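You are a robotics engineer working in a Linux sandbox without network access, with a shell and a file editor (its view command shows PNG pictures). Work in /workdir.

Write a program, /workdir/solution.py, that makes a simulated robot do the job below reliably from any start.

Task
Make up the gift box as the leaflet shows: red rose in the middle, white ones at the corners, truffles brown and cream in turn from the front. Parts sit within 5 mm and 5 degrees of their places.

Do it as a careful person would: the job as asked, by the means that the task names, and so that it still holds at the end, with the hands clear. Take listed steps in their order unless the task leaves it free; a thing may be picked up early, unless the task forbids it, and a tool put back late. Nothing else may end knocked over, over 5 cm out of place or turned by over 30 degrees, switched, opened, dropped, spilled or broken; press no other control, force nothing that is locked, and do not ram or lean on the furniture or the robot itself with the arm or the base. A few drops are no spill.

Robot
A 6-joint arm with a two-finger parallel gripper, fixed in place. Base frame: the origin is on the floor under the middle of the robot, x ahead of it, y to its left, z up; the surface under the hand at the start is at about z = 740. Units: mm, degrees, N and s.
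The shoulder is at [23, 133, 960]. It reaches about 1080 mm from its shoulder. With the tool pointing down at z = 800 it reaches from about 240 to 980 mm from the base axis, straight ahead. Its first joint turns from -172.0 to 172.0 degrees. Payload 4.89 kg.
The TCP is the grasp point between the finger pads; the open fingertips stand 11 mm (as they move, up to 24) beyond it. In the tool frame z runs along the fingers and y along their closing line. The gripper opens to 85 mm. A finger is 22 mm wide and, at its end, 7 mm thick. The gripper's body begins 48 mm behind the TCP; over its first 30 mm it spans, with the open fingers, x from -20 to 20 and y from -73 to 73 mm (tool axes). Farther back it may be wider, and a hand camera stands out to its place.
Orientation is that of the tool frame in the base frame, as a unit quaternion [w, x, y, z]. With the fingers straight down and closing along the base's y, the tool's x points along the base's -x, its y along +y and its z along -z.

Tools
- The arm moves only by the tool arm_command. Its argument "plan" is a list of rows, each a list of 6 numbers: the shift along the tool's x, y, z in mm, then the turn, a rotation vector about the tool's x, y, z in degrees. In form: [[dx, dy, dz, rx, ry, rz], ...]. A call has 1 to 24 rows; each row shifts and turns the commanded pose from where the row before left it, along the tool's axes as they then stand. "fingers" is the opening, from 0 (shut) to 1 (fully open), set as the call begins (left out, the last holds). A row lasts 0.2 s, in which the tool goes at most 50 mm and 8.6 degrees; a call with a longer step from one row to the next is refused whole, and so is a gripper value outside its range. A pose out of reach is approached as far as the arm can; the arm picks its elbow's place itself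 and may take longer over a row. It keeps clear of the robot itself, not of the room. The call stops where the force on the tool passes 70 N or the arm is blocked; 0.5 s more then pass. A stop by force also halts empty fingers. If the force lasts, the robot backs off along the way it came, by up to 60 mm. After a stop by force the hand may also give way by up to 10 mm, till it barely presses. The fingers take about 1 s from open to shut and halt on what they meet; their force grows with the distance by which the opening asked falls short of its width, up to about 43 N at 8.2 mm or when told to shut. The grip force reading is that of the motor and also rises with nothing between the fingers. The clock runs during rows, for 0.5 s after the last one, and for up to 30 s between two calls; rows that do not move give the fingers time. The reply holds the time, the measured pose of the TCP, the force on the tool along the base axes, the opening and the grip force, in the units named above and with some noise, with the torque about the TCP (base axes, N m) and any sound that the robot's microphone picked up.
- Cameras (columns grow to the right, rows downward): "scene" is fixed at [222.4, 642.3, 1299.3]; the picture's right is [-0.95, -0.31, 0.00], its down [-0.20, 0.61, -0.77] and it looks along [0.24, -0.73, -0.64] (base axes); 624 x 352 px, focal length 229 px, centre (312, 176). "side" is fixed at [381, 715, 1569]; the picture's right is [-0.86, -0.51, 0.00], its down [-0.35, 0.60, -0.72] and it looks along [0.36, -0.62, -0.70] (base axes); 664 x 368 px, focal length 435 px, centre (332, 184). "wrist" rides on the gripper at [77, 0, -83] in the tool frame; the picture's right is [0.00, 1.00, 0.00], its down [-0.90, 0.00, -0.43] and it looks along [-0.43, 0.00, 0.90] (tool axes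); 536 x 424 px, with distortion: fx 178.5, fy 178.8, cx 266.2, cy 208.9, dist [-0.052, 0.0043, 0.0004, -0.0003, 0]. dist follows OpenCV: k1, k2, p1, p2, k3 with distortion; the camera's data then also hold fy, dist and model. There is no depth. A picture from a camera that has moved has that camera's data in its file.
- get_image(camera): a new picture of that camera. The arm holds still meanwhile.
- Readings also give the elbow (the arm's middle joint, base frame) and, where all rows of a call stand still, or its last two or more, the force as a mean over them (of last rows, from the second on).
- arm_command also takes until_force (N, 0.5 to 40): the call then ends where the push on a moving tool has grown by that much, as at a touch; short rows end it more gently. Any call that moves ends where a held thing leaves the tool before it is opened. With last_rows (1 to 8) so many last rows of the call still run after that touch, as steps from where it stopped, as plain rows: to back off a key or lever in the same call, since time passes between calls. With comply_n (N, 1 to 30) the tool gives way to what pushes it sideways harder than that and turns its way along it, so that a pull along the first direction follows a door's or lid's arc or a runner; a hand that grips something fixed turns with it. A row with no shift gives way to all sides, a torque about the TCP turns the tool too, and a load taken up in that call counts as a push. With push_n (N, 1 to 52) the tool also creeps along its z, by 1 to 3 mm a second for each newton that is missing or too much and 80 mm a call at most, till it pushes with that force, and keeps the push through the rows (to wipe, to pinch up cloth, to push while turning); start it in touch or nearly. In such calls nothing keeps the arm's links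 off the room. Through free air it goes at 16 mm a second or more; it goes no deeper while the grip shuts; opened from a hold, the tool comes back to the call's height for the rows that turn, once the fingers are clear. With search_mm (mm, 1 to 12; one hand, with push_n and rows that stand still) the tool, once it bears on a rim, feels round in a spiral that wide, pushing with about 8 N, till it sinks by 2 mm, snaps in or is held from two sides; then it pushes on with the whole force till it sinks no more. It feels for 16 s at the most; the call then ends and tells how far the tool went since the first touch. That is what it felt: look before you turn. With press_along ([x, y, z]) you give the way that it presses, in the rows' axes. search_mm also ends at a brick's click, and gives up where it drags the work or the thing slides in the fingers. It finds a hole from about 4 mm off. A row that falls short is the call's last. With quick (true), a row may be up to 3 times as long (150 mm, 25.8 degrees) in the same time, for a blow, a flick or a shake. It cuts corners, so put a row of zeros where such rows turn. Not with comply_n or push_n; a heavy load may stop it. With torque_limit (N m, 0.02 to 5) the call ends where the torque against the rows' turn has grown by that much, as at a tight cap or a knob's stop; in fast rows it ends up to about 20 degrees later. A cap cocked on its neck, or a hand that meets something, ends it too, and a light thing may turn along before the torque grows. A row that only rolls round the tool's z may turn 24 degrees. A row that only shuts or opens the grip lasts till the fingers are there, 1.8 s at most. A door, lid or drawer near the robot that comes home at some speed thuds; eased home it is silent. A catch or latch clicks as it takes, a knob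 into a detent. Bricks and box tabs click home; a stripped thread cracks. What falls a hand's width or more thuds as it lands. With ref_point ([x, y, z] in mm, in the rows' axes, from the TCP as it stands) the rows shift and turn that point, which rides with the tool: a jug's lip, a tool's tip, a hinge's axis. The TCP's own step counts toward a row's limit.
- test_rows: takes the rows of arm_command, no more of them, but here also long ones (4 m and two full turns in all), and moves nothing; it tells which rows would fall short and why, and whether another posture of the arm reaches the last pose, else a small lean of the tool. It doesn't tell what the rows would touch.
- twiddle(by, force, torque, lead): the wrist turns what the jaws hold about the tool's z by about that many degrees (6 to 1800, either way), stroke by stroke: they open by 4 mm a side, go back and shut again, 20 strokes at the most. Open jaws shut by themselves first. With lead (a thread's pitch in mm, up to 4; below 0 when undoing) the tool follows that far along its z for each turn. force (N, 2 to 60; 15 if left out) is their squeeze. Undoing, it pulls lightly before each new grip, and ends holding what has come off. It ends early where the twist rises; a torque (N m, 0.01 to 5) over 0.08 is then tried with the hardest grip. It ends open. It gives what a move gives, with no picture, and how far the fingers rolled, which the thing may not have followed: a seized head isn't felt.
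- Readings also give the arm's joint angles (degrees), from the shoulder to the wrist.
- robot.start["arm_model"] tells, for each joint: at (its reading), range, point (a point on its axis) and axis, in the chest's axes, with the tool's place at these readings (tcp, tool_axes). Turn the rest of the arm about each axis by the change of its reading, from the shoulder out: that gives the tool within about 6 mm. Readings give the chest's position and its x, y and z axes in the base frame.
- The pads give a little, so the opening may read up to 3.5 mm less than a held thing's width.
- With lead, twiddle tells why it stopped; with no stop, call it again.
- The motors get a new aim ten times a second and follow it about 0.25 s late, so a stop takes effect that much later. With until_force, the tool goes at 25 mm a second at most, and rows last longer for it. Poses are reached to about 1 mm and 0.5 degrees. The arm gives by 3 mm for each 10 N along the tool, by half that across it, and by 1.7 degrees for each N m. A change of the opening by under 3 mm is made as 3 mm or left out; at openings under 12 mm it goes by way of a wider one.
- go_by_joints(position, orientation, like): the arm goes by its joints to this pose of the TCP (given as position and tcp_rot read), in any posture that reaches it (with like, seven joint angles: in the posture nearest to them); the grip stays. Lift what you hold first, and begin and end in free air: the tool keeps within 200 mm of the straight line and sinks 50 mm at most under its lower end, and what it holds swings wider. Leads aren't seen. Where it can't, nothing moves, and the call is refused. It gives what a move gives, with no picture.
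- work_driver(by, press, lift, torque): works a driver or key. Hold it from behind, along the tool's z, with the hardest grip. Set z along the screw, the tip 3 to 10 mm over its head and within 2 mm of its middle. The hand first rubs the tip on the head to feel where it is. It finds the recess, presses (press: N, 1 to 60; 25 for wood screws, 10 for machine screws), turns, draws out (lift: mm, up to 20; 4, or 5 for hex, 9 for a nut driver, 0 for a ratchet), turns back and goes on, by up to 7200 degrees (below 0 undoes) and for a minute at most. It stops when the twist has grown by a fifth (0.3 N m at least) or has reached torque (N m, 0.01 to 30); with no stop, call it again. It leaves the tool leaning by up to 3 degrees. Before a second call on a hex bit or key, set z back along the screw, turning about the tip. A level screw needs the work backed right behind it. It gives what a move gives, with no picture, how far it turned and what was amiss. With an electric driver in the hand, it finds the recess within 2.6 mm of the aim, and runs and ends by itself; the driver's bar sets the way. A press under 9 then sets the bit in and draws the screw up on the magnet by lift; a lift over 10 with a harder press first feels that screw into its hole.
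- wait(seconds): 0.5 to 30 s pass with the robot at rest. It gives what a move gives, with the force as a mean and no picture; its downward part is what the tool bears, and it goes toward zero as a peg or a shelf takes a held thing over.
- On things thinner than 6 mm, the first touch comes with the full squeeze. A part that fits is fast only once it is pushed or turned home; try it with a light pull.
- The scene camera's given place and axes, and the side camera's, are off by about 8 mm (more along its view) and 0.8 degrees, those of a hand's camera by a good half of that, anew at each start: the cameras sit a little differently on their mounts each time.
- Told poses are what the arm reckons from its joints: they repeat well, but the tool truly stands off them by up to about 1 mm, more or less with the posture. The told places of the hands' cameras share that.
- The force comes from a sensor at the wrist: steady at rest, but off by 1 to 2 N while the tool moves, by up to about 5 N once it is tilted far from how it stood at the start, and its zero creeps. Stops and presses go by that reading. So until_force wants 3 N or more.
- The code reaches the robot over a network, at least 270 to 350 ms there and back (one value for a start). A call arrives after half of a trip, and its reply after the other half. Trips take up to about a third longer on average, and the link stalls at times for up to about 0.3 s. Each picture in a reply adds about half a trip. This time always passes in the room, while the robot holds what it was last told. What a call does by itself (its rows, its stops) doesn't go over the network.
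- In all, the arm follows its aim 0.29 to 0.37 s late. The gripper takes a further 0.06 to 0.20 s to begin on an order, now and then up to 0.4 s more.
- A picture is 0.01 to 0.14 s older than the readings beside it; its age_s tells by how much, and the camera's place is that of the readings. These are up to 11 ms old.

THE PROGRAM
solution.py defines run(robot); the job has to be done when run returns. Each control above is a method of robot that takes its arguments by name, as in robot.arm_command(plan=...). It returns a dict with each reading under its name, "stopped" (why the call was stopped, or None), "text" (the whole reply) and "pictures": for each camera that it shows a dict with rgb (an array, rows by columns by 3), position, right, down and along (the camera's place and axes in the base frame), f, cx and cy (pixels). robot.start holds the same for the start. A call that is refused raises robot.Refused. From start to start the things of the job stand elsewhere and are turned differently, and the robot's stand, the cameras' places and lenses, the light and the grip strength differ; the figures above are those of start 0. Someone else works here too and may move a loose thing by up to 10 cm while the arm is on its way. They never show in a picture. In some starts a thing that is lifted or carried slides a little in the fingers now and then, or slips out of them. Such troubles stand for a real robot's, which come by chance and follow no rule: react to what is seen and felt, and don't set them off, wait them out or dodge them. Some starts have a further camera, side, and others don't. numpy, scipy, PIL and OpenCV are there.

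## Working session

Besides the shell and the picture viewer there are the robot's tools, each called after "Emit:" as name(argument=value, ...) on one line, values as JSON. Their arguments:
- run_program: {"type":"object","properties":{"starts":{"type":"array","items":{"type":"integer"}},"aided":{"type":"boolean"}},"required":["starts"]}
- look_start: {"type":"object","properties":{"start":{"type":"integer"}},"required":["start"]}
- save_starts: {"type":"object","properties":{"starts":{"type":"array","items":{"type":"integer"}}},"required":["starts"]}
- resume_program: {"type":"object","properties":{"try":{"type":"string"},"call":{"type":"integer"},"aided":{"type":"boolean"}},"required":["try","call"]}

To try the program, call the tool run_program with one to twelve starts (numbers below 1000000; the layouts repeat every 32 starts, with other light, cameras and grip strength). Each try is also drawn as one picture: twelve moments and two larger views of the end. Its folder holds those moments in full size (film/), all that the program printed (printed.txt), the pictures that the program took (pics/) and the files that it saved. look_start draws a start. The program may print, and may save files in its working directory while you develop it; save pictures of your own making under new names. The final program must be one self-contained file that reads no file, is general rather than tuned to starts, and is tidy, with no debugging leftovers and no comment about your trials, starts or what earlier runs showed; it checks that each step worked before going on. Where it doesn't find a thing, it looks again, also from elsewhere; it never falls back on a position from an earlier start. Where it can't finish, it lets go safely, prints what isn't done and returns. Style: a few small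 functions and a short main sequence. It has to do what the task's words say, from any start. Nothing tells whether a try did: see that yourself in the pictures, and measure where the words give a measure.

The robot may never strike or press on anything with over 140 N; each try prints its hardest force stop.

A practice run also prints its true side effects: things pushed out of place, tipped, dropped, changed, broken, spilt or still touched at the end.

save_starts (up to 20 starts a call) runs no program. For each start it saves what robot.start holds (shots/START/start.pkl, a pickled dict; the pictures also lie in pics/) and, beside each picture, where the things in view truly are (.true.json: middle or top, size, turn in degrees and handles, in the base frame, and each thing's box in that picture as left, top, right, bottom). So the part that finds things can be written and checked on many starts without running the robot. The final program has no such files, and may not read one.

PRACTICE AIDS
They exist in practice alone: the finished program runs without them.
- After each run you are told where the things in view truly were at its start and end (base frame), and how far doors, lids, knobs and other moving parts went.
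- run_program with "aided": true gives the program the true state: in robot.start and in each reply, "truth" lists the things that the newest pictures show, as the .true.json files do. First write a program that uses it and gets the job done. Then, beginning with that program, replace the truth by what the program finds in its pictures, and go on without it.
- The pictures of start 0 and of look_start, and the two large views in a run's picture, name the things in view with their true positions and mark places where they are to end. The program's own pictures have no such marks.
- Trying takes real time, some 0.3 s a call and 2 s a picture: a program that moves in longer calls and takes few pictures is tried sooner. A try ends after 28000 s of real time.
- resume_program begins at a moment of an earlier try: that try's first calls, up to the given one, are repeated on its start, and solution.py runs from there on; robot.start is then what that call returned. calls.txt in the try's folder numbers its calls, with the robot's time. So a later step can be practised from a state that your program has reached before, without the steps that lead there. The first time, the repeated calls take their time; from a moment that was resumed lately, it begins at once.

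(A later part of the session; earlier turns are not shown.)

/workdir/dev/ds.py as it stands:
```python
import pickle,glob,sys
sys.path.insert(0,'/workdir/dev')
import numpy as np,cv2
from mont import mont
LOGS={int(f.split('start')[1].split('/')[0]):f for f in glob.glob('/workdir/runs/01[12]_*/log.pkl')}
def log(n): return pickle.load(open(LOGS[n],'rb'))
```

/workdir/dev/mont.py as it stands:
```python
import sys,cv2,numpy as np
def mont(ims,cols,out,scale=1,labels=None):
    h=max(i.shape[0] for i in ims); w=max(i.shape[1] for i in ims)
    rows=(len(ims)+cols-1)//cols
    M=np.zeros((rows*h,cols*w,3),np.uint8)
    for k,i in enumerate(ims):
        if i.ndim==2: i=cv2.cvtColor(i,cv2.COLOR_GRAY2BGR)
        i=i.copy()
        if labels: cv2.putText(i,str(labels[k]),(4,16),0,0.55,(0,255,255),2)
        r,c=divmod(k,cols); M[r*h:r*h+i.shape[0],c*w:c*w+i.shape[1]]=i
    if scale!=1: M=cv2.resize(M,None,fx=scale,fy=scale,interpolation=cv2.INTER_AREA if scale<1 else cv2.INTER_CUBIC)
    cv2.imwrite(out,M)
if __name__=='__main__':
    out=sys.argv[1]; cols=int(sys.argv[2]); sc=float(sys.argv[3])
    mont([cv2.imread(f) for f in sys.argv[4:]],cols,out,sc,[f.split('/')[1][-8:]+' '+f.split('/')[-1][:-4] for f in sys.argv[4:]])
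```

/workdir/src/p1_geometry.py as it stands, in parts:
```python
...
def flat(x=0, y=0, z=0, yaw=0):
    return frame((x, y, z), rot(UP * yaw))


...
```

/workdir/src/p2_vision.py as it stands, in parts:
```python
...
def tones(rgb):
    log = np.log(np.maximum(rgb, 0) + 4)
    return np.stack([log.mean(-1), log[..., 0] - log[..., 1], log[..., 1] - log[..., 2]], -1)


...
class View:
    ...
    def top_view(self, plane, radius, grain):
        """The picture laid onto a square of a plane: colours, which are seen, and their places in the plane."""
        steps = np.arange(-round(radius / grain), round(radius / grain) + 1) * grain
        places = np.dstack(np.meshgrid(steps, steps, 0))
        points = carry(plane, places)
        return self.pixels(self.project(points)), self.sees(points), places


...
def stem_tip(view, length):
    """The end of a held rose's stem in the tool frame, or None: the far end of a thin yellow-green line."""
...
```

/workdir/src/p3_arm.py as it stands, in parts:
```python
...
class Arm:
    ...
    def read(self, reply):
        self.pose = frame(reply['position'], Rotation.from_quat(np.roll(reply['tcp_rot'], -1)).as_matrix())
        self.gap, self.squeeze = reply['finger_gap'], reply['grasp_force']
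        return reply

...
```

View /workdir/tmp/a.png

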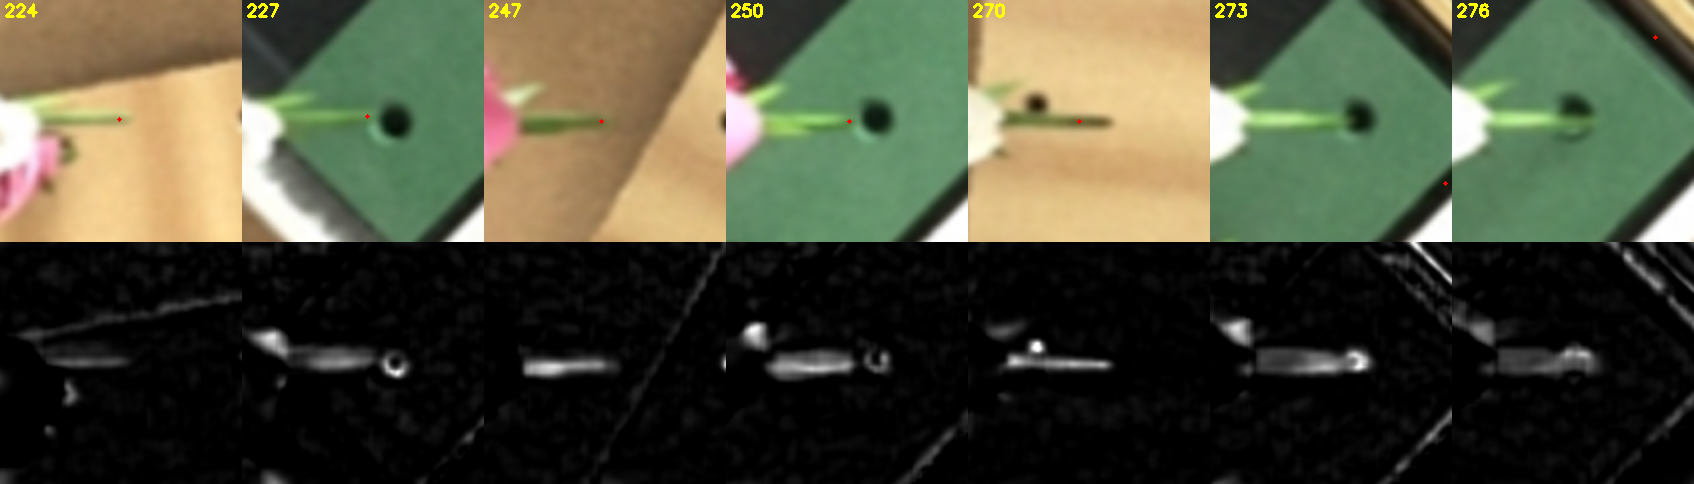

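```bash
cd /workdir; ls; wc -l src/*; cat src/p1_geometry.py; cat src/p2_vision.py
```

```text
dev
pics
runs
shots
solution.py
src
start0
tmp
   43 src/arm0.py
   70 src/p1_geometry.py
  271 src/p2_vision.py
  134 src/p3_arm.py
  518 total
from dataclasses import dataclass, replace

import cv2
import numpy as np
from scipy import ndimage
from scipy.spatial.transform import Rotation

# ---------------------------------------------------------------- geometry (mm, degrees)

X, Y, UP = np.eye(3)
TABLE = 740
inv = np.linalg.inv
norm = np.linalg.norm


def rot(vector):
    return Rotation.from_rotvec(vector, degrees=True).as_matrix()


def rotvec(matrix):
    return Rotation.from_matrix(matrix).as_rotvec(degrees=True)


def unit(angle):
    return np.array([np.cos(np.radians(angle)), np.sin(np.radians(angle)), 0])


def heading(vector):
    return np.degrees(np.arctan2(vector[1], vector[0]))


def wrap(angle, period=360):
    return (angle + period / 2) % period - period / 2


def frame(position=(0, 0, 0), axes=np.eye(3)):
    pose = np.eye(4)
    pose[:3, :3], pose[:3, 3] = axes, position
    return pose


def flat(x=0, y=0, z=0, yaw=0):
    return frame((x, y, z), rot(UP * yaw))


def nudge(six):
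    return frame(six[:3], rot(six[3:]))


def shifted(pose, vector):
    return frame(at(pose) + vector, pose[:3, :3])


def at(pose):
    return pose[:3, 3]


def yaw_of(pose):
    return heading(pose[:3, 0])


def carry(pose, points):
    return np.asarray(points, float) @ pose[:3, :3].T + at(pose)


def apart(a, b):
    """Distance of two points, seen from above."""
    return norm(np.subtract(a[:2], b[:2]))


# ---------------------------------------------------------------- vision

# Ranges of mean log brightness, log(red / green) and log(green / blue).
COLOURS = {
    'white': ((4.75, -.11, -.10), (9, .11, .19)),
    'pale': ((4.5, -.11, -.10), (9, .16, .32)),
    'black': ((0, -.22, -.18), (4.65, .10, .16)),
    'green': ((3.2, -.80, .10), (5.0, -.25, .60)),
    'gold': ((3.8, -.02, .56), (9, .32, 1.5)),
    'wood': ((4.5, .00, .17), (9, .27, .62)),
    'brown': ((2.8, .10, .00), (4.85, .80, .55)),
    'pink': ((4.2, .20, -.60), (9, .95, .02)),
    'red': ((3.0, .95, -.80), (9, 3.0, .50)),
}

# How far a fit may readily shift and turn a thing, along and about its own axes.
LYING = np.array([4, 4, 0, 0, 0, 4.])
FREE = np.array([4, 4, 6, 0, 0, 4.])
KNOWN = np.array([.7, .7, 0, 0, 0, .4])


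def tones(rgb):
    log = np.log(np.maximum(rgb, 0) + 4)
    return np.stack([log.mean(-1), log[..., 0] - log[..., 1], log[..., 1] - log[..., 2]], -1)


def coloured(rgb, name):
    low, high = COLOURS[name]
    tone = tones(rgb)
    return ((tone > low) & (tone < high)).all(-1)


def blur(image, sigma):
    return cv2.GaussianBlur(np.float32(image), (0, 0), sigma)


def fingertip(gap):
    """How far the fingertips stand beyond the TCP."""
    return np.interp(gap, [0, 25, 40, 55, 70, 85], [24.3, 24.1, 22.8, 20.2, 16.6, 11.1])


def solve(errors, weights, guess, scale):
    """Least squares that discounts errors over scale and keeps unknowns that nothing fixes near zero."""
    error, eye = errors(guess), np.eye(len(guess))
    slope = np.array([errors(guess + 1e-3 * axis) - error for axis in eye]).T / 1e-3
    step = np.zeros(len(guess))
    for _ in range(8):
        weighted = slope.T * weights / (1 + ((error + slope @ step) / scale) ** 2)
        step = -np.linalg.solve(weighted @ slope + eye, weighted @ error + guess)
    return guess + step


class View:
    """One picture of the wrist camera, with the hand's pose and opening."""

    def __init__(self, picture, tool, gap, mount):
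        self.rgb = blur(picture['rgb'], .6)
        self.covered = np.zeros(self.rgb.shape[:2], np.uint8)
        axes = rot(rotvec(np.array([picture[k] for k in ('right', 'down', 'along')]).T))
        self.told = frame(picture['position'], axes)
        self.pose, self.tool, self.gap = self.told @ mount, tool, gap
        self.focal = np.array([picture['f'], picture['fy']])
        self.middle = np.array([picture['cx'], picture['cy']])
        self.dist = picture['dist']

    def project(self, points):
        local = carry(inv(self.pose), points)
        xy = np.clip(local[..., :2] / np.maximum(local[..., 2:], 1), -3, 3)
        k1, k2, p1, p2, k3 = self.dist
        r2 = (xy ** 2).sum(-1, keepdims=True)
        scale = 1 + r2 * (k1 + r2 * (k2 + r2 * k3)) + 2 * (p1 * xy[..., 1:] + p2 * xy[..., :1])
        return (xy * scale + r2 * [p2, p1]) * self.focal + self.middle

    def pixels(self, uv):
        rows = uv.reshape(len(uv), -1, 2).astype(np.float32)
        rgb = cv2.remap(self.rgb, rows, None, cv2.INTER_CUBIC, borderMode=cv2.BORDER_REPLICATE)
        return rgb.reshape(*uv.shape[:-1], 3)

    def cover(self, points):
        """Marks what lies behind a body with these corners as unseen."""
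        cv2.fillConvexPoly(self.covered, cv2.convexHull(self.project(points).astype(np.int32)), 1)
        self.covered = cv2.dilate(self.covered, np.ones((5, 5), np.uint8))

    def sees(self, points):
        """Which points lie in the picture, neither covered nor behind the gripper."""
        uv = self.project(points)
        within = np.clip(uv, 3, np.array(self.covered.shape[::-1]) - 4)
        clear = (uv == within).all(-1) & (self.covered[within[..., 1].astype(int), within[..., 0].astype(int)] == 0)
        eye = at(inv(self.tool) @ self.pose)
        ray = carry(inv(self.tool), points) - eye
        share = (12 - eye[0]) / np.minimum(ray[..., 0], -1e-3)
        y, z = eye[1] + share * ray[..., 1], eye[2] + share * ray[..., 2]
        between = (abs(y) * 1.3 < self.gap / 2 - 1) & (z > -25)
        return clear & ((z > fingertip(self.gap) + 3) | between | (share > 1))

    def top_view(self, plane, radius, grain):
        """The picture laid onto a square of a plane: colours, which are seen, and their places in the plane."""
        steps = np.arange(-round(radius / grain), round(radius / grain) + 1) * grain
        places = np.dstack(np.meshgrid(steps, steps, 0))
        points = carry(plane, places)
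        return self.pixels(self.project(points)), self.sees(points), places


class Trace:
    """The picture's edges next to those of a shape. A wall that faces the camera ends at its foot."""

    def __init__(self, view, shape, pose, window):
        facing = ((at(inv(pose) @ view.pose) - shape.points) * shape.normals).sum(1) > 0
        self.view, self.points = view, shape.points - np.outer(shape.walls * facing, UP)
        self.seen = view.sees(carry(pose, self.points))
        uv = view.project(carry(pose, self.points))
        along = view.project(carry(pose, self.points + .5 * np.cross(UP, shape.normals))) - uv
        along /= norm(along, axis=1, keepdims=True) + 1e-9
        outward = view.project(carry(pose, self.points + .5 * shape.normals)) - uv
        self.across = along[:, ::-1] * [1, -1]
        self.across *= np.sign((outward * self.across).sum(1, keepdims=True))
        steps = np.arange(-window - 1, window + 1.01, .25)
        line = uv[:, None] + steps[:, None] * self.across[:, None]
        profile = sum(view.pixels(line + k * along[:, None]) for k in (-.8, 0, .8)) @ shape.channel / 3
        fall, steps = profile[:, :-6] - profile[:, 6:], steps[3:-3]
        best = (fall * (1 - .3 * (steps / window) ** 2))[:, 1:-1].argmax(1) + 1
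        a, b, c = (fall[np.arange(len(fall)), best + k] for k in (-1, 0, 1))
        offset = steps[best] + .25 * np.clip((c - a) / np.maximum(4 * b - 2 * a - 2 * c, 1e-6), -2, 2)
        self.uv = uv + offset[:, None] * self.across
        self.strength = np.clip(b / 5 - .4, 0, 1) * self.seen

    def misfit(self, pose):
        return ((self.view.project(carry(pose, self.points)) - self.uv) * self.across).sum(1)


@dataclass(eq=False)
class Shape:
    """A thing's edges, with its origin under its middle. `channel` is higher on it than beside it."""
    edges: list
    top: float
    channel: tuple
    colour: str
    period: int = 180       # the turn after which it looks the same
    inset: float = 4        # how far inside the edges its colour is checked, unless `spots` are given
    spots: list = None
    grain: float = 3        # mm to a cell of the search
    twins: tuple = ()       # poses that look almost the same

    def __post_init__(self):
        edges = np.array(self.edges)
        self.points, self.normals, self.walls = edges[:, :3], edges[:, 3:6], edges[:, 6]
        self.weights = edges[:, 7] / edges[:, 7].sum()
        self.patches = np.array(self.spots or self.points - self.inset * self.normals)[:, :3]
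        self.radius = norm(self.points[:, :2], axis=1).max()

    def fit(self, view, pose, slack=LYING, windows=(4, 2.5, 1.5)):
        """Lays the edges on the picture. Gives the pose and its support: the share of edges that bear it out."""
        free, change = np.diag(slack)[slack > 0], np.zeros((slack > 0).sum())
        for window in windows:
            trace = Trace(view, self, pose @ nudge(change @ free), window)
            change = solve(lambda q: trace.misfit(pose @ nudge(q @ free)), trace.strength, change, window / 3)
        pose = pose @ nudge(change @ free)
        agrees = trace.strength * (abs(trace.misfit(pose)) < 1)
        by_side = self.weights @ agrees / max(self.weights @ trace.seen, .45)
        by_length = agrees.sum() / max(trace.seen.sum(), .3 * len(agrees))
        patches = carry(pose, self.patches)
        tinted = coloured(view.pixels(view.project(patches)), self.colour)[view.sees(patches)]
        return pose, min(by_side, by_length) * min(1, 1.5 * tinted.sum() / max(len(tinted), 1))

    def search(self, view, base, radius, spread=None, slack=LYING, count=4):
        """Fitted poses and their support, the best first, around a pose and turned from it by up to spread."""
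        grain, half = self.grain, int(self.radius / self.grain) + 2
        rgb, seen, places = view.top_view(base @ flat(z=self.top), radius + half * grain, grain)
        slope = -np.dstack(np.gradient(blur(rgb @ self.channel, .7))[::-1])
        slope *= (seen / (norm(slope, axis=2) + 2))[..., None]
        tint = np.float32(coloured(rgb, self.colour) & seen)
        weights = np.sqrt(self.weights)[:, None] / np.sqrt(self.weights).sum()

        def match(image, points, values):
            kernel = np.zeros((2 * half + 1, 2 * half + 1, values.shape[1]), np.float32)
            np.add.at(kernel, tuple((points / grain + half).round().astype(int).T[::-1]), values)
            return cv2.matchTemplate(image, kernel, cv2.TM_CCORR)

        spread = self.period / 2 if spread is None else min(spread, self.period / 2)
        steps = int(spread * self.radius / grain / 90 + .5)
        yaws = np.arange(-steps, steps + 1) * spread / max(steps, 1)
        scores = np.array([match(slope, self.points @ turn, self.normals @ turn * weights)
                           * match(tint, self.patches @ turn, np.array([[1 / len(self.patches)]]))
                           for turn in (rot(UP * yaw)[:2].T for yaw in yaws)])
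        best, found = scores.max(0), []
        rows, columns = np.nonzero((best == ndimage.maximum_filter(best, 5)) & (best > .04))
        for i in np.argsort(-best[rows, columns])[:count]:
            yaw = yaws[scores[:, rows[i], columns[i]].argmax()]
            pose, support = self.fit(view, base @ flat(*places[rows[i] + half, columns[i] + half], yaw), slack)
            found += [(pose, support)] + [self.fit(view, pose @ twin, slack) for twin in self.twins]
        return sorted(found, key=lambda f: -f[1])


class Head(Shape):
    """A rose, found as a blob of its colour. Its x runs along the head's longer side."""

    def search(self, view, base, radius, **_):
        rgb, seen, places = view.top_view(base @ flat(z=self.top), radius + 36, self.grain)
        mask = ndimage.binary_closing(coloured(rgb, self.colour), iterations=2)
        mask = ndimage.binary_opening(ndimage.binary_fill_holes(mask), iterations=2) & seen
        density = blur(mask, 11 / self.grain) - blur(mask, 24 / self.grain)
        found = []
        for spot in places[(density == ndimage.maximum_filter(density, 15)) & (density > .2)]:
            for _ in range(4):
                distance = norm(places - spot, axis=2)
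                head = places[mask & (distance < 30)]
                spot = head.mean(0)
            spread, axes = np.linalg.eigh(np.cov(head[:, :2].T))
            short, long = 4 * np.sqrt(spread)
            around = (mask | ~seen)[(distance > 31) & (distance < 35)].mean()
            if 29 < short < 50 and 38 < long < 62 and norm(spot) < radius:
                found.append((base @ flat(*spot, heading(axes[:, 1])), 1 - 2 * around))
        return sorted(found, key=lambda f: -f[1])


def edge(middle, normal, length, wall=0):
    """Probes along a straight edge: point, outward normal, height of the wall below, weight."""
    count = max(int(length / 7), 3)
    return [[*(middle + t * np.cross(UP, normal)), *normal, wall, 1 / count]
            for t in np.linspace(-length / 2, length / 2, count)]


def rectangle(width, depth, z, wall=0, way=1, corner=3, sides=(X, -X, Y, -Y)):
    """The edges of a block's top, or with way -1 of an opening."""
    size = np.array([width, depth, 0])
    return [probe for n in sides for probe in
            edge(n * size / 2 + UP * z, n * way, max(size.sum() - abs(n) @ size - 2 * corner, .5), wall)]


def circle(diameter, z, way=1, centre=(0, 0), count=12):
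    normals = [unit(360 * i / count) for i in range(count)]
    return [[*(n * diameter / 2 + [*centre, z]), *n * way, 0, .7 / count] for n in normals]


def stem_tip(view, length):
    """The end of a held rose's stem in the tool frame, or None: the far end of a thin yellow-green line."""
    rgb, _, places = view.top_view(view.tool @ flat(z=length), 30, .5)
    tone = tones(rgb)
    ridge = tone[..., 2] - ndimage.grey_opening(tone[..., 2], size=(17, 1))
    labels, _ = ndimage.label((ridge > .09) & (tone[..., 1] < .08) & (tone[..., 2] > .35))
    stems = [places[labels == i + 1] for i, (_, span) in enumerate(ndimage.find_objects(labels))
             if span.stop - span.start > 16]
    if not stems:
        return None
    stem = max(stems, key=lambda s: s[:, 0].max())
    end = stem[:, 0].max()
    return np.array([end - 1.5, stem[stem[:, 0] > end - 5, 1].mean(), length])


def calibrate(views, shape, poses):
    """The camera's offset on its mount and a thing's pose, from views of it and its rough pose in each."""
    start, guess = flat(*at(poses[0])[:2], TABLE, yaw_of(poses[0])), np.zeros(10)

    def unpack(q):
        mount = nudge(q[:6] * [8, 8, 8, .8, .8, .8])
        for view in views:
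            view.pose = view.told @ mount
        return mount, start @ flat(10 * q[6], 10 * q[7], 0, 2 * q[8]), q[9]

    def errors(q):
        _, pose, bloom = unpack(q)
        return np.concatenate([t.misfit(pose) + bloom for t in traces])

    for scale in (8, 2, .7, .4):
        traces = [Trace(view, shape, pose, 3) for view, pose in zip(views, poses)]
        guess = solve(errors, np.concatenate([t.strength for t in traces]), guess, scale)
        mount, pose, _ = unpack(guess)
        poses = [pose] * len(views)
    return mount, pose
```

```bash
cd /workdir; cat src/p3_arm.py; cat dev/lib.py; cat dev/v.py; cat tmp/collect.py
```

```text
# ---------------------------------------------------------------- the arm

AXIS = np.array([60., 0, 960])      # the first joint, at the shoulder's height
CAMERA = np.array([77., 0, -83])    # in the tool frame


class Trouble(Exception):
    """A step didn't go as it should."""


def hand(position, yaw, lean=(0, 0, 0)):
    """A pose of the TCP with the fingers down, closing across yaw, and the camera behind them."""
    return frame(position, rot(lean) @ rot(UP * yaw) @ np.diag([-1., 1, -1]))


def posture(pose):
    """The first joint's angle at a pose, and the span from the shoulder to the forearm's end."""
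    wrist = at(pose) - 242 * pose[:3, 2] - AXIS
    bearing = heading(wrist) - np.degrees(np.arcsin(134 / max(norm(wrist[:2]), 134)))
    side = unit(bearing + 90)
    link = np.cross(side, pose[:3, 2])
    return bearing, norm(wrist - 134 * side + 100 * link / norm(link))


def reachable(pose):
    """Within the arm's length, and short of the mast behind it."""
    bearing, span = posture(pose)
    return abs(bearing) < 110 and span < 808


def hard_way(pose):
    """The heading in which a pose lies out of reach: outward, or round towards the mast."""
    bearing = posture(pose)[0]
    return heading(at(pose) - AXIS) + 90 * np.sign(bearing) * (abs(bearing) >= 110)


def leaned(pose):
    """The pose with the least lean that the arm needs to get there."""
    axis = -unit(hard_way(pose) + 90)
    poses = (frame(at(pose), rot(angle * axis) @ pose[:3, :3]) for angle in range(45))
    return next((p for p in poses if reachable(p)), pose)


def coordinates(pose):
    """Position, yaw and lean, with the yaw counted so that the last joint stays in its range."""
    axis = np.cross(-UP, pose[:3, 2])
    lean = np.degrees(axis / np.sinc(np.arccos(np.clip(-pose[2, 2], -1, 1)) / np.pi))
    bearing = posture(pose)[0]
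    return np.r_[at(pose), bearing + wrap(heading(-rot(-lean) @ pose[:3, 0]) - bearing), lean]


def twist(pose):
    """About the last joint's angle at a pose."""
    return posture(pose)[0] - coordinates(pose)[3]


def clearance(pose, gap, points):
    """The least distance from the hand to things that stand up to these points."""
    x, y, z = carry(inv(pose), points).T
    up = fingertip(gap) - z
    half_width = np.minimum(gap / 2 + np.interp(up, [6, 8, 38, 60], [7, 12.5, 12.5, 40]), 75)
    half_depth = np.interp(-z, [30, 48, 78, 80], [11, 20, 20, 40])
    to_fingers = np.maximum.reduce([abs(x) - half_depth, abs(y) - half_width, -up])
    to_camera = np.maximum(np.hypot(x - CAMERA[0], y) - 32, z - CAMERA[2] - 22)
    return np.minimum(to_fingers, to_camera).min()


class Arm:
    def __init__(self, robot):
        self.robot, self.mount = robot, np.eye(4)
        self.read(robot.start)

    def read(self, reply):
        self.pose = frame(reply['position'], Rotation.from_quat(np.roll(reply['tcp_rot'], -1)).as_matrix())
        self.gap, self.squeeze = reply['finger_gap'], reply['grasp_force']
        return reply

    def move(self, *goals, step=42, **options):
        """Goes straight through the goals. Tells whether nothing stopped it."""
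        marks, path = [coordinates(p) for p in (self.pose, *goals)], [self.pose]
        for a, b in zip(marks, marks[1:]):
            turn = abs(b[3] - a[3]) + norm(b[4:] - a[4:])
            count = int(max(norm(b[:3] - a[:3]) / step, turn / 8)) + 1
            path += [hand(q[:3], q[3], q[4:]) for q in np.linspace(a, b, count + 1)[1:]]
        rows = [np.r_[at(d), rotvec(d[:3, :3])].tolist() for d in (inv(a) @ b for a, b in zip(path, path[1:]))]
        return not any(self.read(self.robot.arm_command(plan=rows[i:i + 24], **options))['stopped']
                       for i in range(0, len(rows), 24))

    def go(self, *goals, **options):
        """A move through free air, which has to arrive."""
        if not self.move(*goals, **options) or norm(at(self.pose) - at(goals[-1])) > 12:
            raise Trouble('the arm fell short of its goal')

    def travel(self, goal, height, **options):
        """Up to a safe height, across and down to the goal."""
        if apart(at(self.pose), at(goal)) < 25 and abs(twist(goal) - twist(self.pose)) < 25:
            return self.go(goal, **options)
        ends = [leaned(shifted(p, UP * (height - p[2, 3]))) for p in (self.pose, goal) if p[2, 3] < height - 1]
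        self.go(*ends, goal, **options)

    def settle(self, goal):
        """Takes up what a move has left over."""
        for _ in range(3):
            error = inv(self.pose) @ goal
            if norm(at(error)[:2]) < .3 and norm(at(error)) < 1.5 and norm(rotvec(error[:3, :3])) < .3:
                return
            self.go(goal, step=10)

    def lower(self, goal, step=2.5, force=4):
        """Goes slowly until it touches something. Gives the height that is left."""
        self.move(goal, step=step, until_force=force)
        return self.pose[2, 3] - goal[2, 3]

    def rise(self, height, step=42):
        self.go(leaned(shifted(self.pose, UP * height)), step=step)

    def grip(self, gap):
        self.read(self.robot.arm_command(plan=[[0.] * 6], fingers=gap / 85))

    def look(self):
        return View(self.robot.get_image(camera='wrist')['pictures']['wrist'], self.pose, self.gap, self.mount)

    def look_at(self, point, height, yaw=None, off=5, lean=0):
        """A picture from over a point, or from as near as the arm gets. The point lies off degrees ahead."""
        if yaw is None:
            yaw = heading(point) + np.clip(wrap(coordinates(self.pose)[3] - heading(point)), -160, 140)
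        axes = hand(point, yaw, lean * unit(yaw))[:3, :3]
        pose = frame(point - axes @ (height * rot(-off * Y)[:, 2] + CAMERA), axes)
        while not reachable(pose):
            pose = shifted(pose, -5 * unit(hard_way(pose)))
        self.travel(pose, TABLE + 160)
        return self.look()


import sys,glob,pickle,time
sys.path.insert(0,'/workdir/dev')
for f in sorted(glob.glob('/workdir/src/p[0-9]_*.py')): exec(compile(open(f).read(),f,'exec'))
from ds import LOGS,log,mont
np.set_printoptions(precision=2,suppress=True,linewidth=160)
def tpose(t): return flat(*t['centre'][:2],t['foot_top_z'][0],t['yaw'])
def draw(view,shape,pose,im=None,s=2,col=(0,255,255)):
    if im is None: im=cv2.resize(view.rgb[...,::-1].clip(0,255).astype(np.uint8),None,fx=s,fy=s,interpolation=cv2.INTER_CUBIC)
    if shape is None: return im
    t=Trace(view,shape,pose,1.5); P=carry(pose,t.points); ok=(abs(t.misfit(pose))<1)&(t.strength>.5)
    for u,o,se in zip(view.project(P),ok,t.seen): cv2.circle(im,tuple(((u+.5)*s-.5).round().astype(int)),1,col if o else (0,0,255) if se else (255,0,0),-1)
    return im
import json
def old(run,pic,gap=30):
    f=glob.glob(f'/workdir/runs/{run}_*/pics/{pic:03d}_wrist.png')[0]; c=json.load(open(f[:-4]+'.json')); c['rgb']=cv2.imread(f)[...,::-1].copy(); c['dist']=np.array(c['dist'])
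    v=View(c,np.eye(4),gap,nudge(np.load('/workdir/tmp/m0.npy')))
    C=frame([77,0,-83],np.array([[0,1,0],[-.903,0,-.43],[-.43,0,.903]]).T); v.tool=v.told@inv(C); return v
def rect(v,plane,r,g=.2,grid=10,crop=None):
    rgb,_=v.top_view(plane,r,g); im=np.ascontiguousarray(rgb[::-1,:,::-1].clip(0,255).astype(np.uint8)); c=im.shape[0]//2
    for x in range(-200,201,grid):
        for y in range(-200,201,grid): cv2.drawMarker(im,(int(round(c+x/g)),int(round(c-y/g))),(0,0,255) if x==0 or y==0 else (255,0,0),0,4)
    return im if crop is None else im[c-int(crop/g):c+int(crop/g)]
import sys,glob,cv2
sys.path.insert(0,'/workdir/dev')
from mont import mont
# v.py run out cols scale crop(x0,y0,x1,y1) ids...
run,out,cols,sc,crop=sys.argv[1:6]; ids=sys.argv[6:]
x0,y0,x1,y1=map(int,crop.split(',')) if crop!='-' else (0,0,999,999)
fs=sorted(glob.glob(f'/workdir/runs/{run}*/pics/[0-9]*_*.png'),key=lambda f:int(f.split('/')[-1].split('_')[0]))
sel=[]
for i in ids:
    if ':' in i:
        a,b=map(int,i.split(':')); sel+=[f for f in fs if a<=int(f.split('/')[-1].split('_')[0])<=b and not f.split('/')[-1].startswith('000')]
    else: sel+=[f for f in fs if int(f.split('/')[-1].split('_')[0])==int(i)]
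ims=[cv2.resize(cv2.imread(f)[y0:y1,x0:x1],None,fx=float(sc),fy=float(sc),interpolation=cv2.INTER_CUBIC if float(sc)>=1 else cv2.INTER_AREA) for f in sel]
mont(ims,int(cols),f'/workdir/tmp/{out}.png',1,[f.split('/')[-1][:-4] for f in sel])
import numpy as np, cv2, pickle
from scipy.spatial.transform import Rotation
UP=np.array([0,0,1.])
SHOULDER=np.array([60.,0,960])
def rot(v): return Rotation.from_rotvec(v,degrees=True).as_matrix()
def rotvec(R): return Rotation.from_matrix(R).as_rotvec(degrees=True)
def unit(a): return np.array([np.cos(np.radians(a)),np.sin(np.radians(a)),0])
def heading(v): return np.degrees(np.arctan2(v[1],v[0]))
def wrap(a,period=360): return (a+period/2)%period-period/2
def frame(p,R=np.eye(3)):
    T=np.eye(4); T[:3,:3]=R; T[:3,3]=p; return T
def hand(p,yaw,lean=(0,0,0)): return frame(p,rot(lean)@rot(UP*yaw)@np.diag([-1.,1,-1]))
def outward(p,deg): return -deg*unit(heading(p-SHOULDER)+90)
def bearing(T):
    w=T[:3,3]-242*T[:3,2]-SHOULDER
    return heading(w)-np.degrees(np.arcsin(134/np.hypot(*w[:2])))
def stretch(T):
    n=unit(bearing(T)+90); a=np.cross(n,T[:3,2])
    return np.linalg.norm(T[:3,3]-242*T[:3,2]-SHOULDER-134*n+100*a/np.linalg.norm(a))
def split(T):
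    a=np.cross(-UP,T[:3,2]); lean=a/np.sinc(np.arccos(np.clip(-T[2,2],-1,1))/np.pi)*180/np.pi
    yaw=heading(-rot(-lean)@T[:3,0]); b=bearing(T)
    return np.r_[T[:3,3],b+wrap(yaw-b),lean]
def tip(g): return np.interp(g,[0,10,25,40,55,70,85],[24.1,24.5,24.1,22.8,20.2,16.6,11.1])
class Arm:
    def __init__(s,robot): s.robot=robot; s.read(robot.start); s.log=[]
    def read(s,rep):
        s.rep=rep; s.T=frame(rep['position'],Rotation.from_quat(np.roll(rep['tcp_rot'],-1)).as_matrix()); s.p=s.T[:3,3]; return rep
    def move(s,T,step=45,say=False,**kw):
        a,b=split(s.T),split(T)
        n=int(max(np.linalg.norm((b-a)[:3])/step,(abs(b[3]-a[3])+np.linalg.norm((b-a)[4:]))/8))+1
        P=[hand(q[:3],q[3],q[4:]) for q in np.linspace(a,b,n+1)]
        D=[np.linalg.inv(u)@v for u,v in zip(P,P[1:])]
        rows=[[*map(float,d[:3,3]),*map(float,rotvec(d[:3,:3]))] for d in D]
        for i in range(0,n,24):
            if s.read(s.robot.arm_command(plan=rows[i:i+24],**kw))['stopped']: break
        print('go',T[:3,3].round(1),'err',(s.p-T[:3,3]).round(1),rotvec(s.T[:3,:3]@T[:3,:3].T).round(1),'st %.0f'%stretch(T),'F',s.rep['wrist_force'],'j',s.rep['joint angles'][3],s.rep['joint angles'][6],(s.rep['stopped'] or '')[:60])
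        return s.rep['stopped']
    def shift(s,d,**kw): return s.move(frame(s.p+d,s.T[:3,:3]),**kw)
    def grip(s,g,n=1):
        s.read(s.robot.arm_command(plan=[[0.]*6]*n,fingers=float(g/85))); print('grip',g,s.rep['finger_gap'],s.rep['grasp_force']); return s.rep
    def look(s,tag=''):
        r=s.robot.get_image(camera='wrist'); s.log.append((tag,s.T,s.rep['finger_gap'],r['pictures']['wrist'],r.get('truth'))); return r
def run(robot):
    a=Arm(robot); T={}
    def note(r):
        for t in r['truth']: T[(t['name'],tuple(t['centre']))]=t
    note(robot.start)
    def get(n): return [t for t in T.values() if n in t['name']]
    az=heading(a.p)
    p=560*unit(az)+UP*1100; a.move(hand(p,az,outward(p,15))); note(a.look('first'))
    box=get('box')[0]; B=np.array(box['centre'],float); B[2]=800; az=heading(B); by=box['yaw']+90
    def above(c,h,yaw,lean=(0,0,0),off=12):
        H=hand([0,0,0],yaw,lean); R=H[:3,:3]
        ray=R@np.array([-np.sin(np.radians(off)),0,np.cos(np.radians(off))])
        H[:3,3]=c-h*ray-R@[77,0,-83]
        while stretch(H)>805: H[:3,3]-=5*unit(heading(c))
        return H
    for d in (34,15,-4,-23,-42):
        a.move(above(800*unit(az+d)+UP*760,370,az+d+90,off=0)); note(a.look('survey'))
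    a.move(above(B,280,by+90))
    for h,yaw,lean in ((240,90,0),(170,135,0),(170,45,18),(240,0,0),(170,0,-15),(170,-45,15),(170,-90,0),(240,-150,0)):
        a.move(above(B,h,by+yaw,lean*unit(by+yaw))); a.look('cal')
    def hop(H):
        a.shift(UP*max(0,930-a.p[2])); a.move(H)
    for n,per,dy in (('divider',180,90),('liner',90,0),('foam',180,0),('insert',180,0)):
        for t in get(n):
            c=np.array([*t['centre'][:2],t['foot_top_z'][1]],float)
            if np.hypot(*c[:2])>1000: continue
            yaw=heading(c)+wrap(t['yaw']+dy+(90 if n=='insert' else 0)-heading(c),per)
            a.move(above(c,200,yaw,off=5)); a.look(n)
    a.move(above(B+UP*100,200,by))
    R=np.array([t['centre'] for t in get('rose')],float)
    for c in (R.mean(0),R[np.hypot(R[:,0],R[:,1]).argmax()],R[np.hypot(R[:,0],R[:,1]).argmin()]):
        c=np.array([*c[:2],835]); a.move(above(c,160,heading(c)+90,off=0)); a.look('rose')
    pickle.dump(a.log,open('log.pkl','wb'))
    for t in get('rose')[:0]: pass
    t=min(get('rose'),key=lambda t:np.hypot(*t['centre'][:2])); c=np.array([*t['centre'][:2],838.])
    yaw=heading(c)+wrap(t['yaw']+90-heading(c),180)
    a.move(hand(c+UP*80,yaw),fingers=58/85); a.move(hand(c,yaw),step=5,until_force=3)
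    for g in range(55,25,-3):
        if a.grip(g)['grasp_force']>2.5: break
    a.grip(58); a.shift(UP*120)
    c=np.array(max(get('foam'),key=lambda t:np.hypot(*t['centre'][:2]))['centre'],float)
    a.move(hand(750*unit(heading(c))+UP*950,heading(c)+150),fingers=0)
    for k in range(4):
        t=min([t for t in a.look('drag')['truth'] if 'foam' in t['name']],key=lambda t:np.linalg.norm(t['centre']-c)); c=np.array(t['centre'],float)
        u=unit(heading(c-SHOULDER)); phi=wrap(t['yaw']-heading(u),180)
        print('BAR',t['centre'],t['yaw'],t['tilt'],'r %.0f phi %.0f'%(np.hypot(*(c-SHOULDER)[:2]),phi))
        if np.hypot(*(c-SHOULDER)[:2])<880 or k==3: break
        edge=27/max(abs(np.sin(np.radians(phi))),.1)
        def pose(d,lean,z):
            H=hand([0,0,0],heading(u)+150,outward(c,lean)); H[:3,3]=c+u*d+UP*(z-c[2])-24*H[:3,2]; return H
        for d,lean in [(d,l) for d in ([edge+14] if edge<40 else [])+[20,10,0,-10,-20] for l in range(30,56,4)]:
            if max(stretch(pose(d,lean,z)) for z in (780,810))<810: break
        print('d',d,'lean',lean)
        a.move(pose(d-30,lean,860)); a.move(pose(d,lean,812)); a.look('drag'); a.move(pose(d,lean,772),step=2,until_force=3); print('tipz',(a.p+24*a.T[:3,2])[2])
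        a.shift(-UP*1.5); a.shift(-u*70,step=10); a.look('drag'); a.shift(UP*70-u*30)
    pickle.dump(a.log,open('log.pkl','wb'))
```

```bash
cd /workdir; cat tmp/t15.py; cat dev/ds.py; ls runs; ls tmp | head -100; cat solution.py | head -5
```

```text
exec(open('dev/lib.py').read())
ims=[];lab=[]
for p in (224,227,247,250,270,273,276):
    v=old('008',p); t=stem_tip(v,93); print(p,t)
    rgb,_,pl=v.top_view(v.tool@flat(z=93),30,.5); tone=tones(rgb); ridge=tone[...,2]-ndimage.grey_opening(tone[...,2],size=(17,1))
    a=cv2.resize(rgb[...,::-1].clip(0,255).astype(np.uint8),None,fx=2,fy=2); b=cv2.resize(np.uint8(np.clip(ridge*500,0,255)),None,fx=2,fy=2)
    if t is not None: cv2.circle(a,(int(121+4*t[0]),int(121+4*t[1])),2,(0,0,255),-1)
    ims.append(np.vstack([a,cv2.cvtColor(b,8)])); lab.append(p)
mont(ims,7,'tmp/a.png',1,lab)
import pickle,glob,sys
sys.path.insert(0,'/workdir/dev')
import numpy as np,cv2
from mont import mont
LOGS={int(f.split('start')[1].split('/')[0]):f for f in glob.glob('/workdir/runs/01[12]_*/log.pkl')}
def log(n): return pickle.load(open(LOGS[n],'rb'))
002_start1
004_start0
005_start0
006_start0
007_start0
008_start0
009_start0
011_start61
012_start34
012_start40
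012_start41
012_start47
012_start53
012_start56
012_start60
013_start56
014_start56
a.png
b.png
c.png
col.py
collect.py
m.png
m0.npy
mounts.pkl
t1.py
t10.py
t11.py
t12.py
t13.py
t14.py
t15.py
t2.py
t3.py
t4.py
t5.py
t6.py
t7.py
t8.py
t9.py
import numpy as np, cv2, pickle
from scipy.spatial.transform import Rotation
UP=np.array([0,0,1.])
SHOULDER=np.array([60.,0,960])
def rot(v): return Rotation.from_rotvec(v,degrees=True).as_matrix()
```

View /workdir/start0/pics/000_side.png

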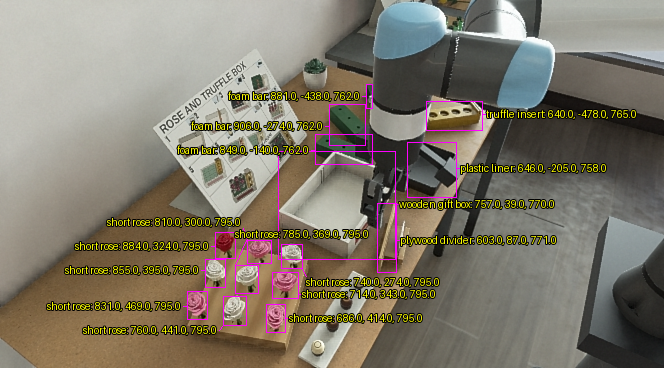

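```bash
cd /workdir; python3 - <<'E'
import re
s=open('src/p2_vision.py').read()
a=s.index('def stem_tip'); b=s.index('def calibrate')
new='''def stem_tip(view, length):
    """The end of a held rose's stem in the tool frame, or None: where a thin yellow-green line ends."""
    rgb, _, places = view.top_view(view.tool @ flat(z=length), 30, .5)
    yellow = tones(rgb)[..., 2]
    ridge = (yellow - ndimage.grey_opening(yellow, size=(17, 1))) * (yellow > .3)
    xs, ys = places[0, :, 0], places[:, 0, 1]
    best, tip = 4, None
    for foot in np.arange(-14, 14.1, .5):
        for slope in np.arange(-.4, .41, .05):
            line = np.minimum(ridge[np.abs(ys[:, None] - foot - slope * xs).argmin(0), range(len(xs))], .25)
            sums = np.cumsum((line - .09) * (xs > -20)) / .16
            end = sums.argmax()
            if sums[end] > best:
                best, tip = sums[end], np.array([xs[end] - 1.5, foot + slope * (xs[end] - 1.5), length])
    return tip


'''
open('src/p2_vision.py','w').write(s[:a]+new+s[b:])
E
time python3 tmp/t15.py
```

```text
224 [-1.  0. 93.]
227 [10.   1.5 93. ]
247 [ 1.    0.45 93.  ]
250 [ 9.  1. 93.]
270 [ 4.   0.7 93. ]
273 [ 8.5   0.57 93.  ]
276 [ 3.5  -1.53 93.  ]
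real	0m0.696s
user	0m0.778s
sys	0m0.061s
```

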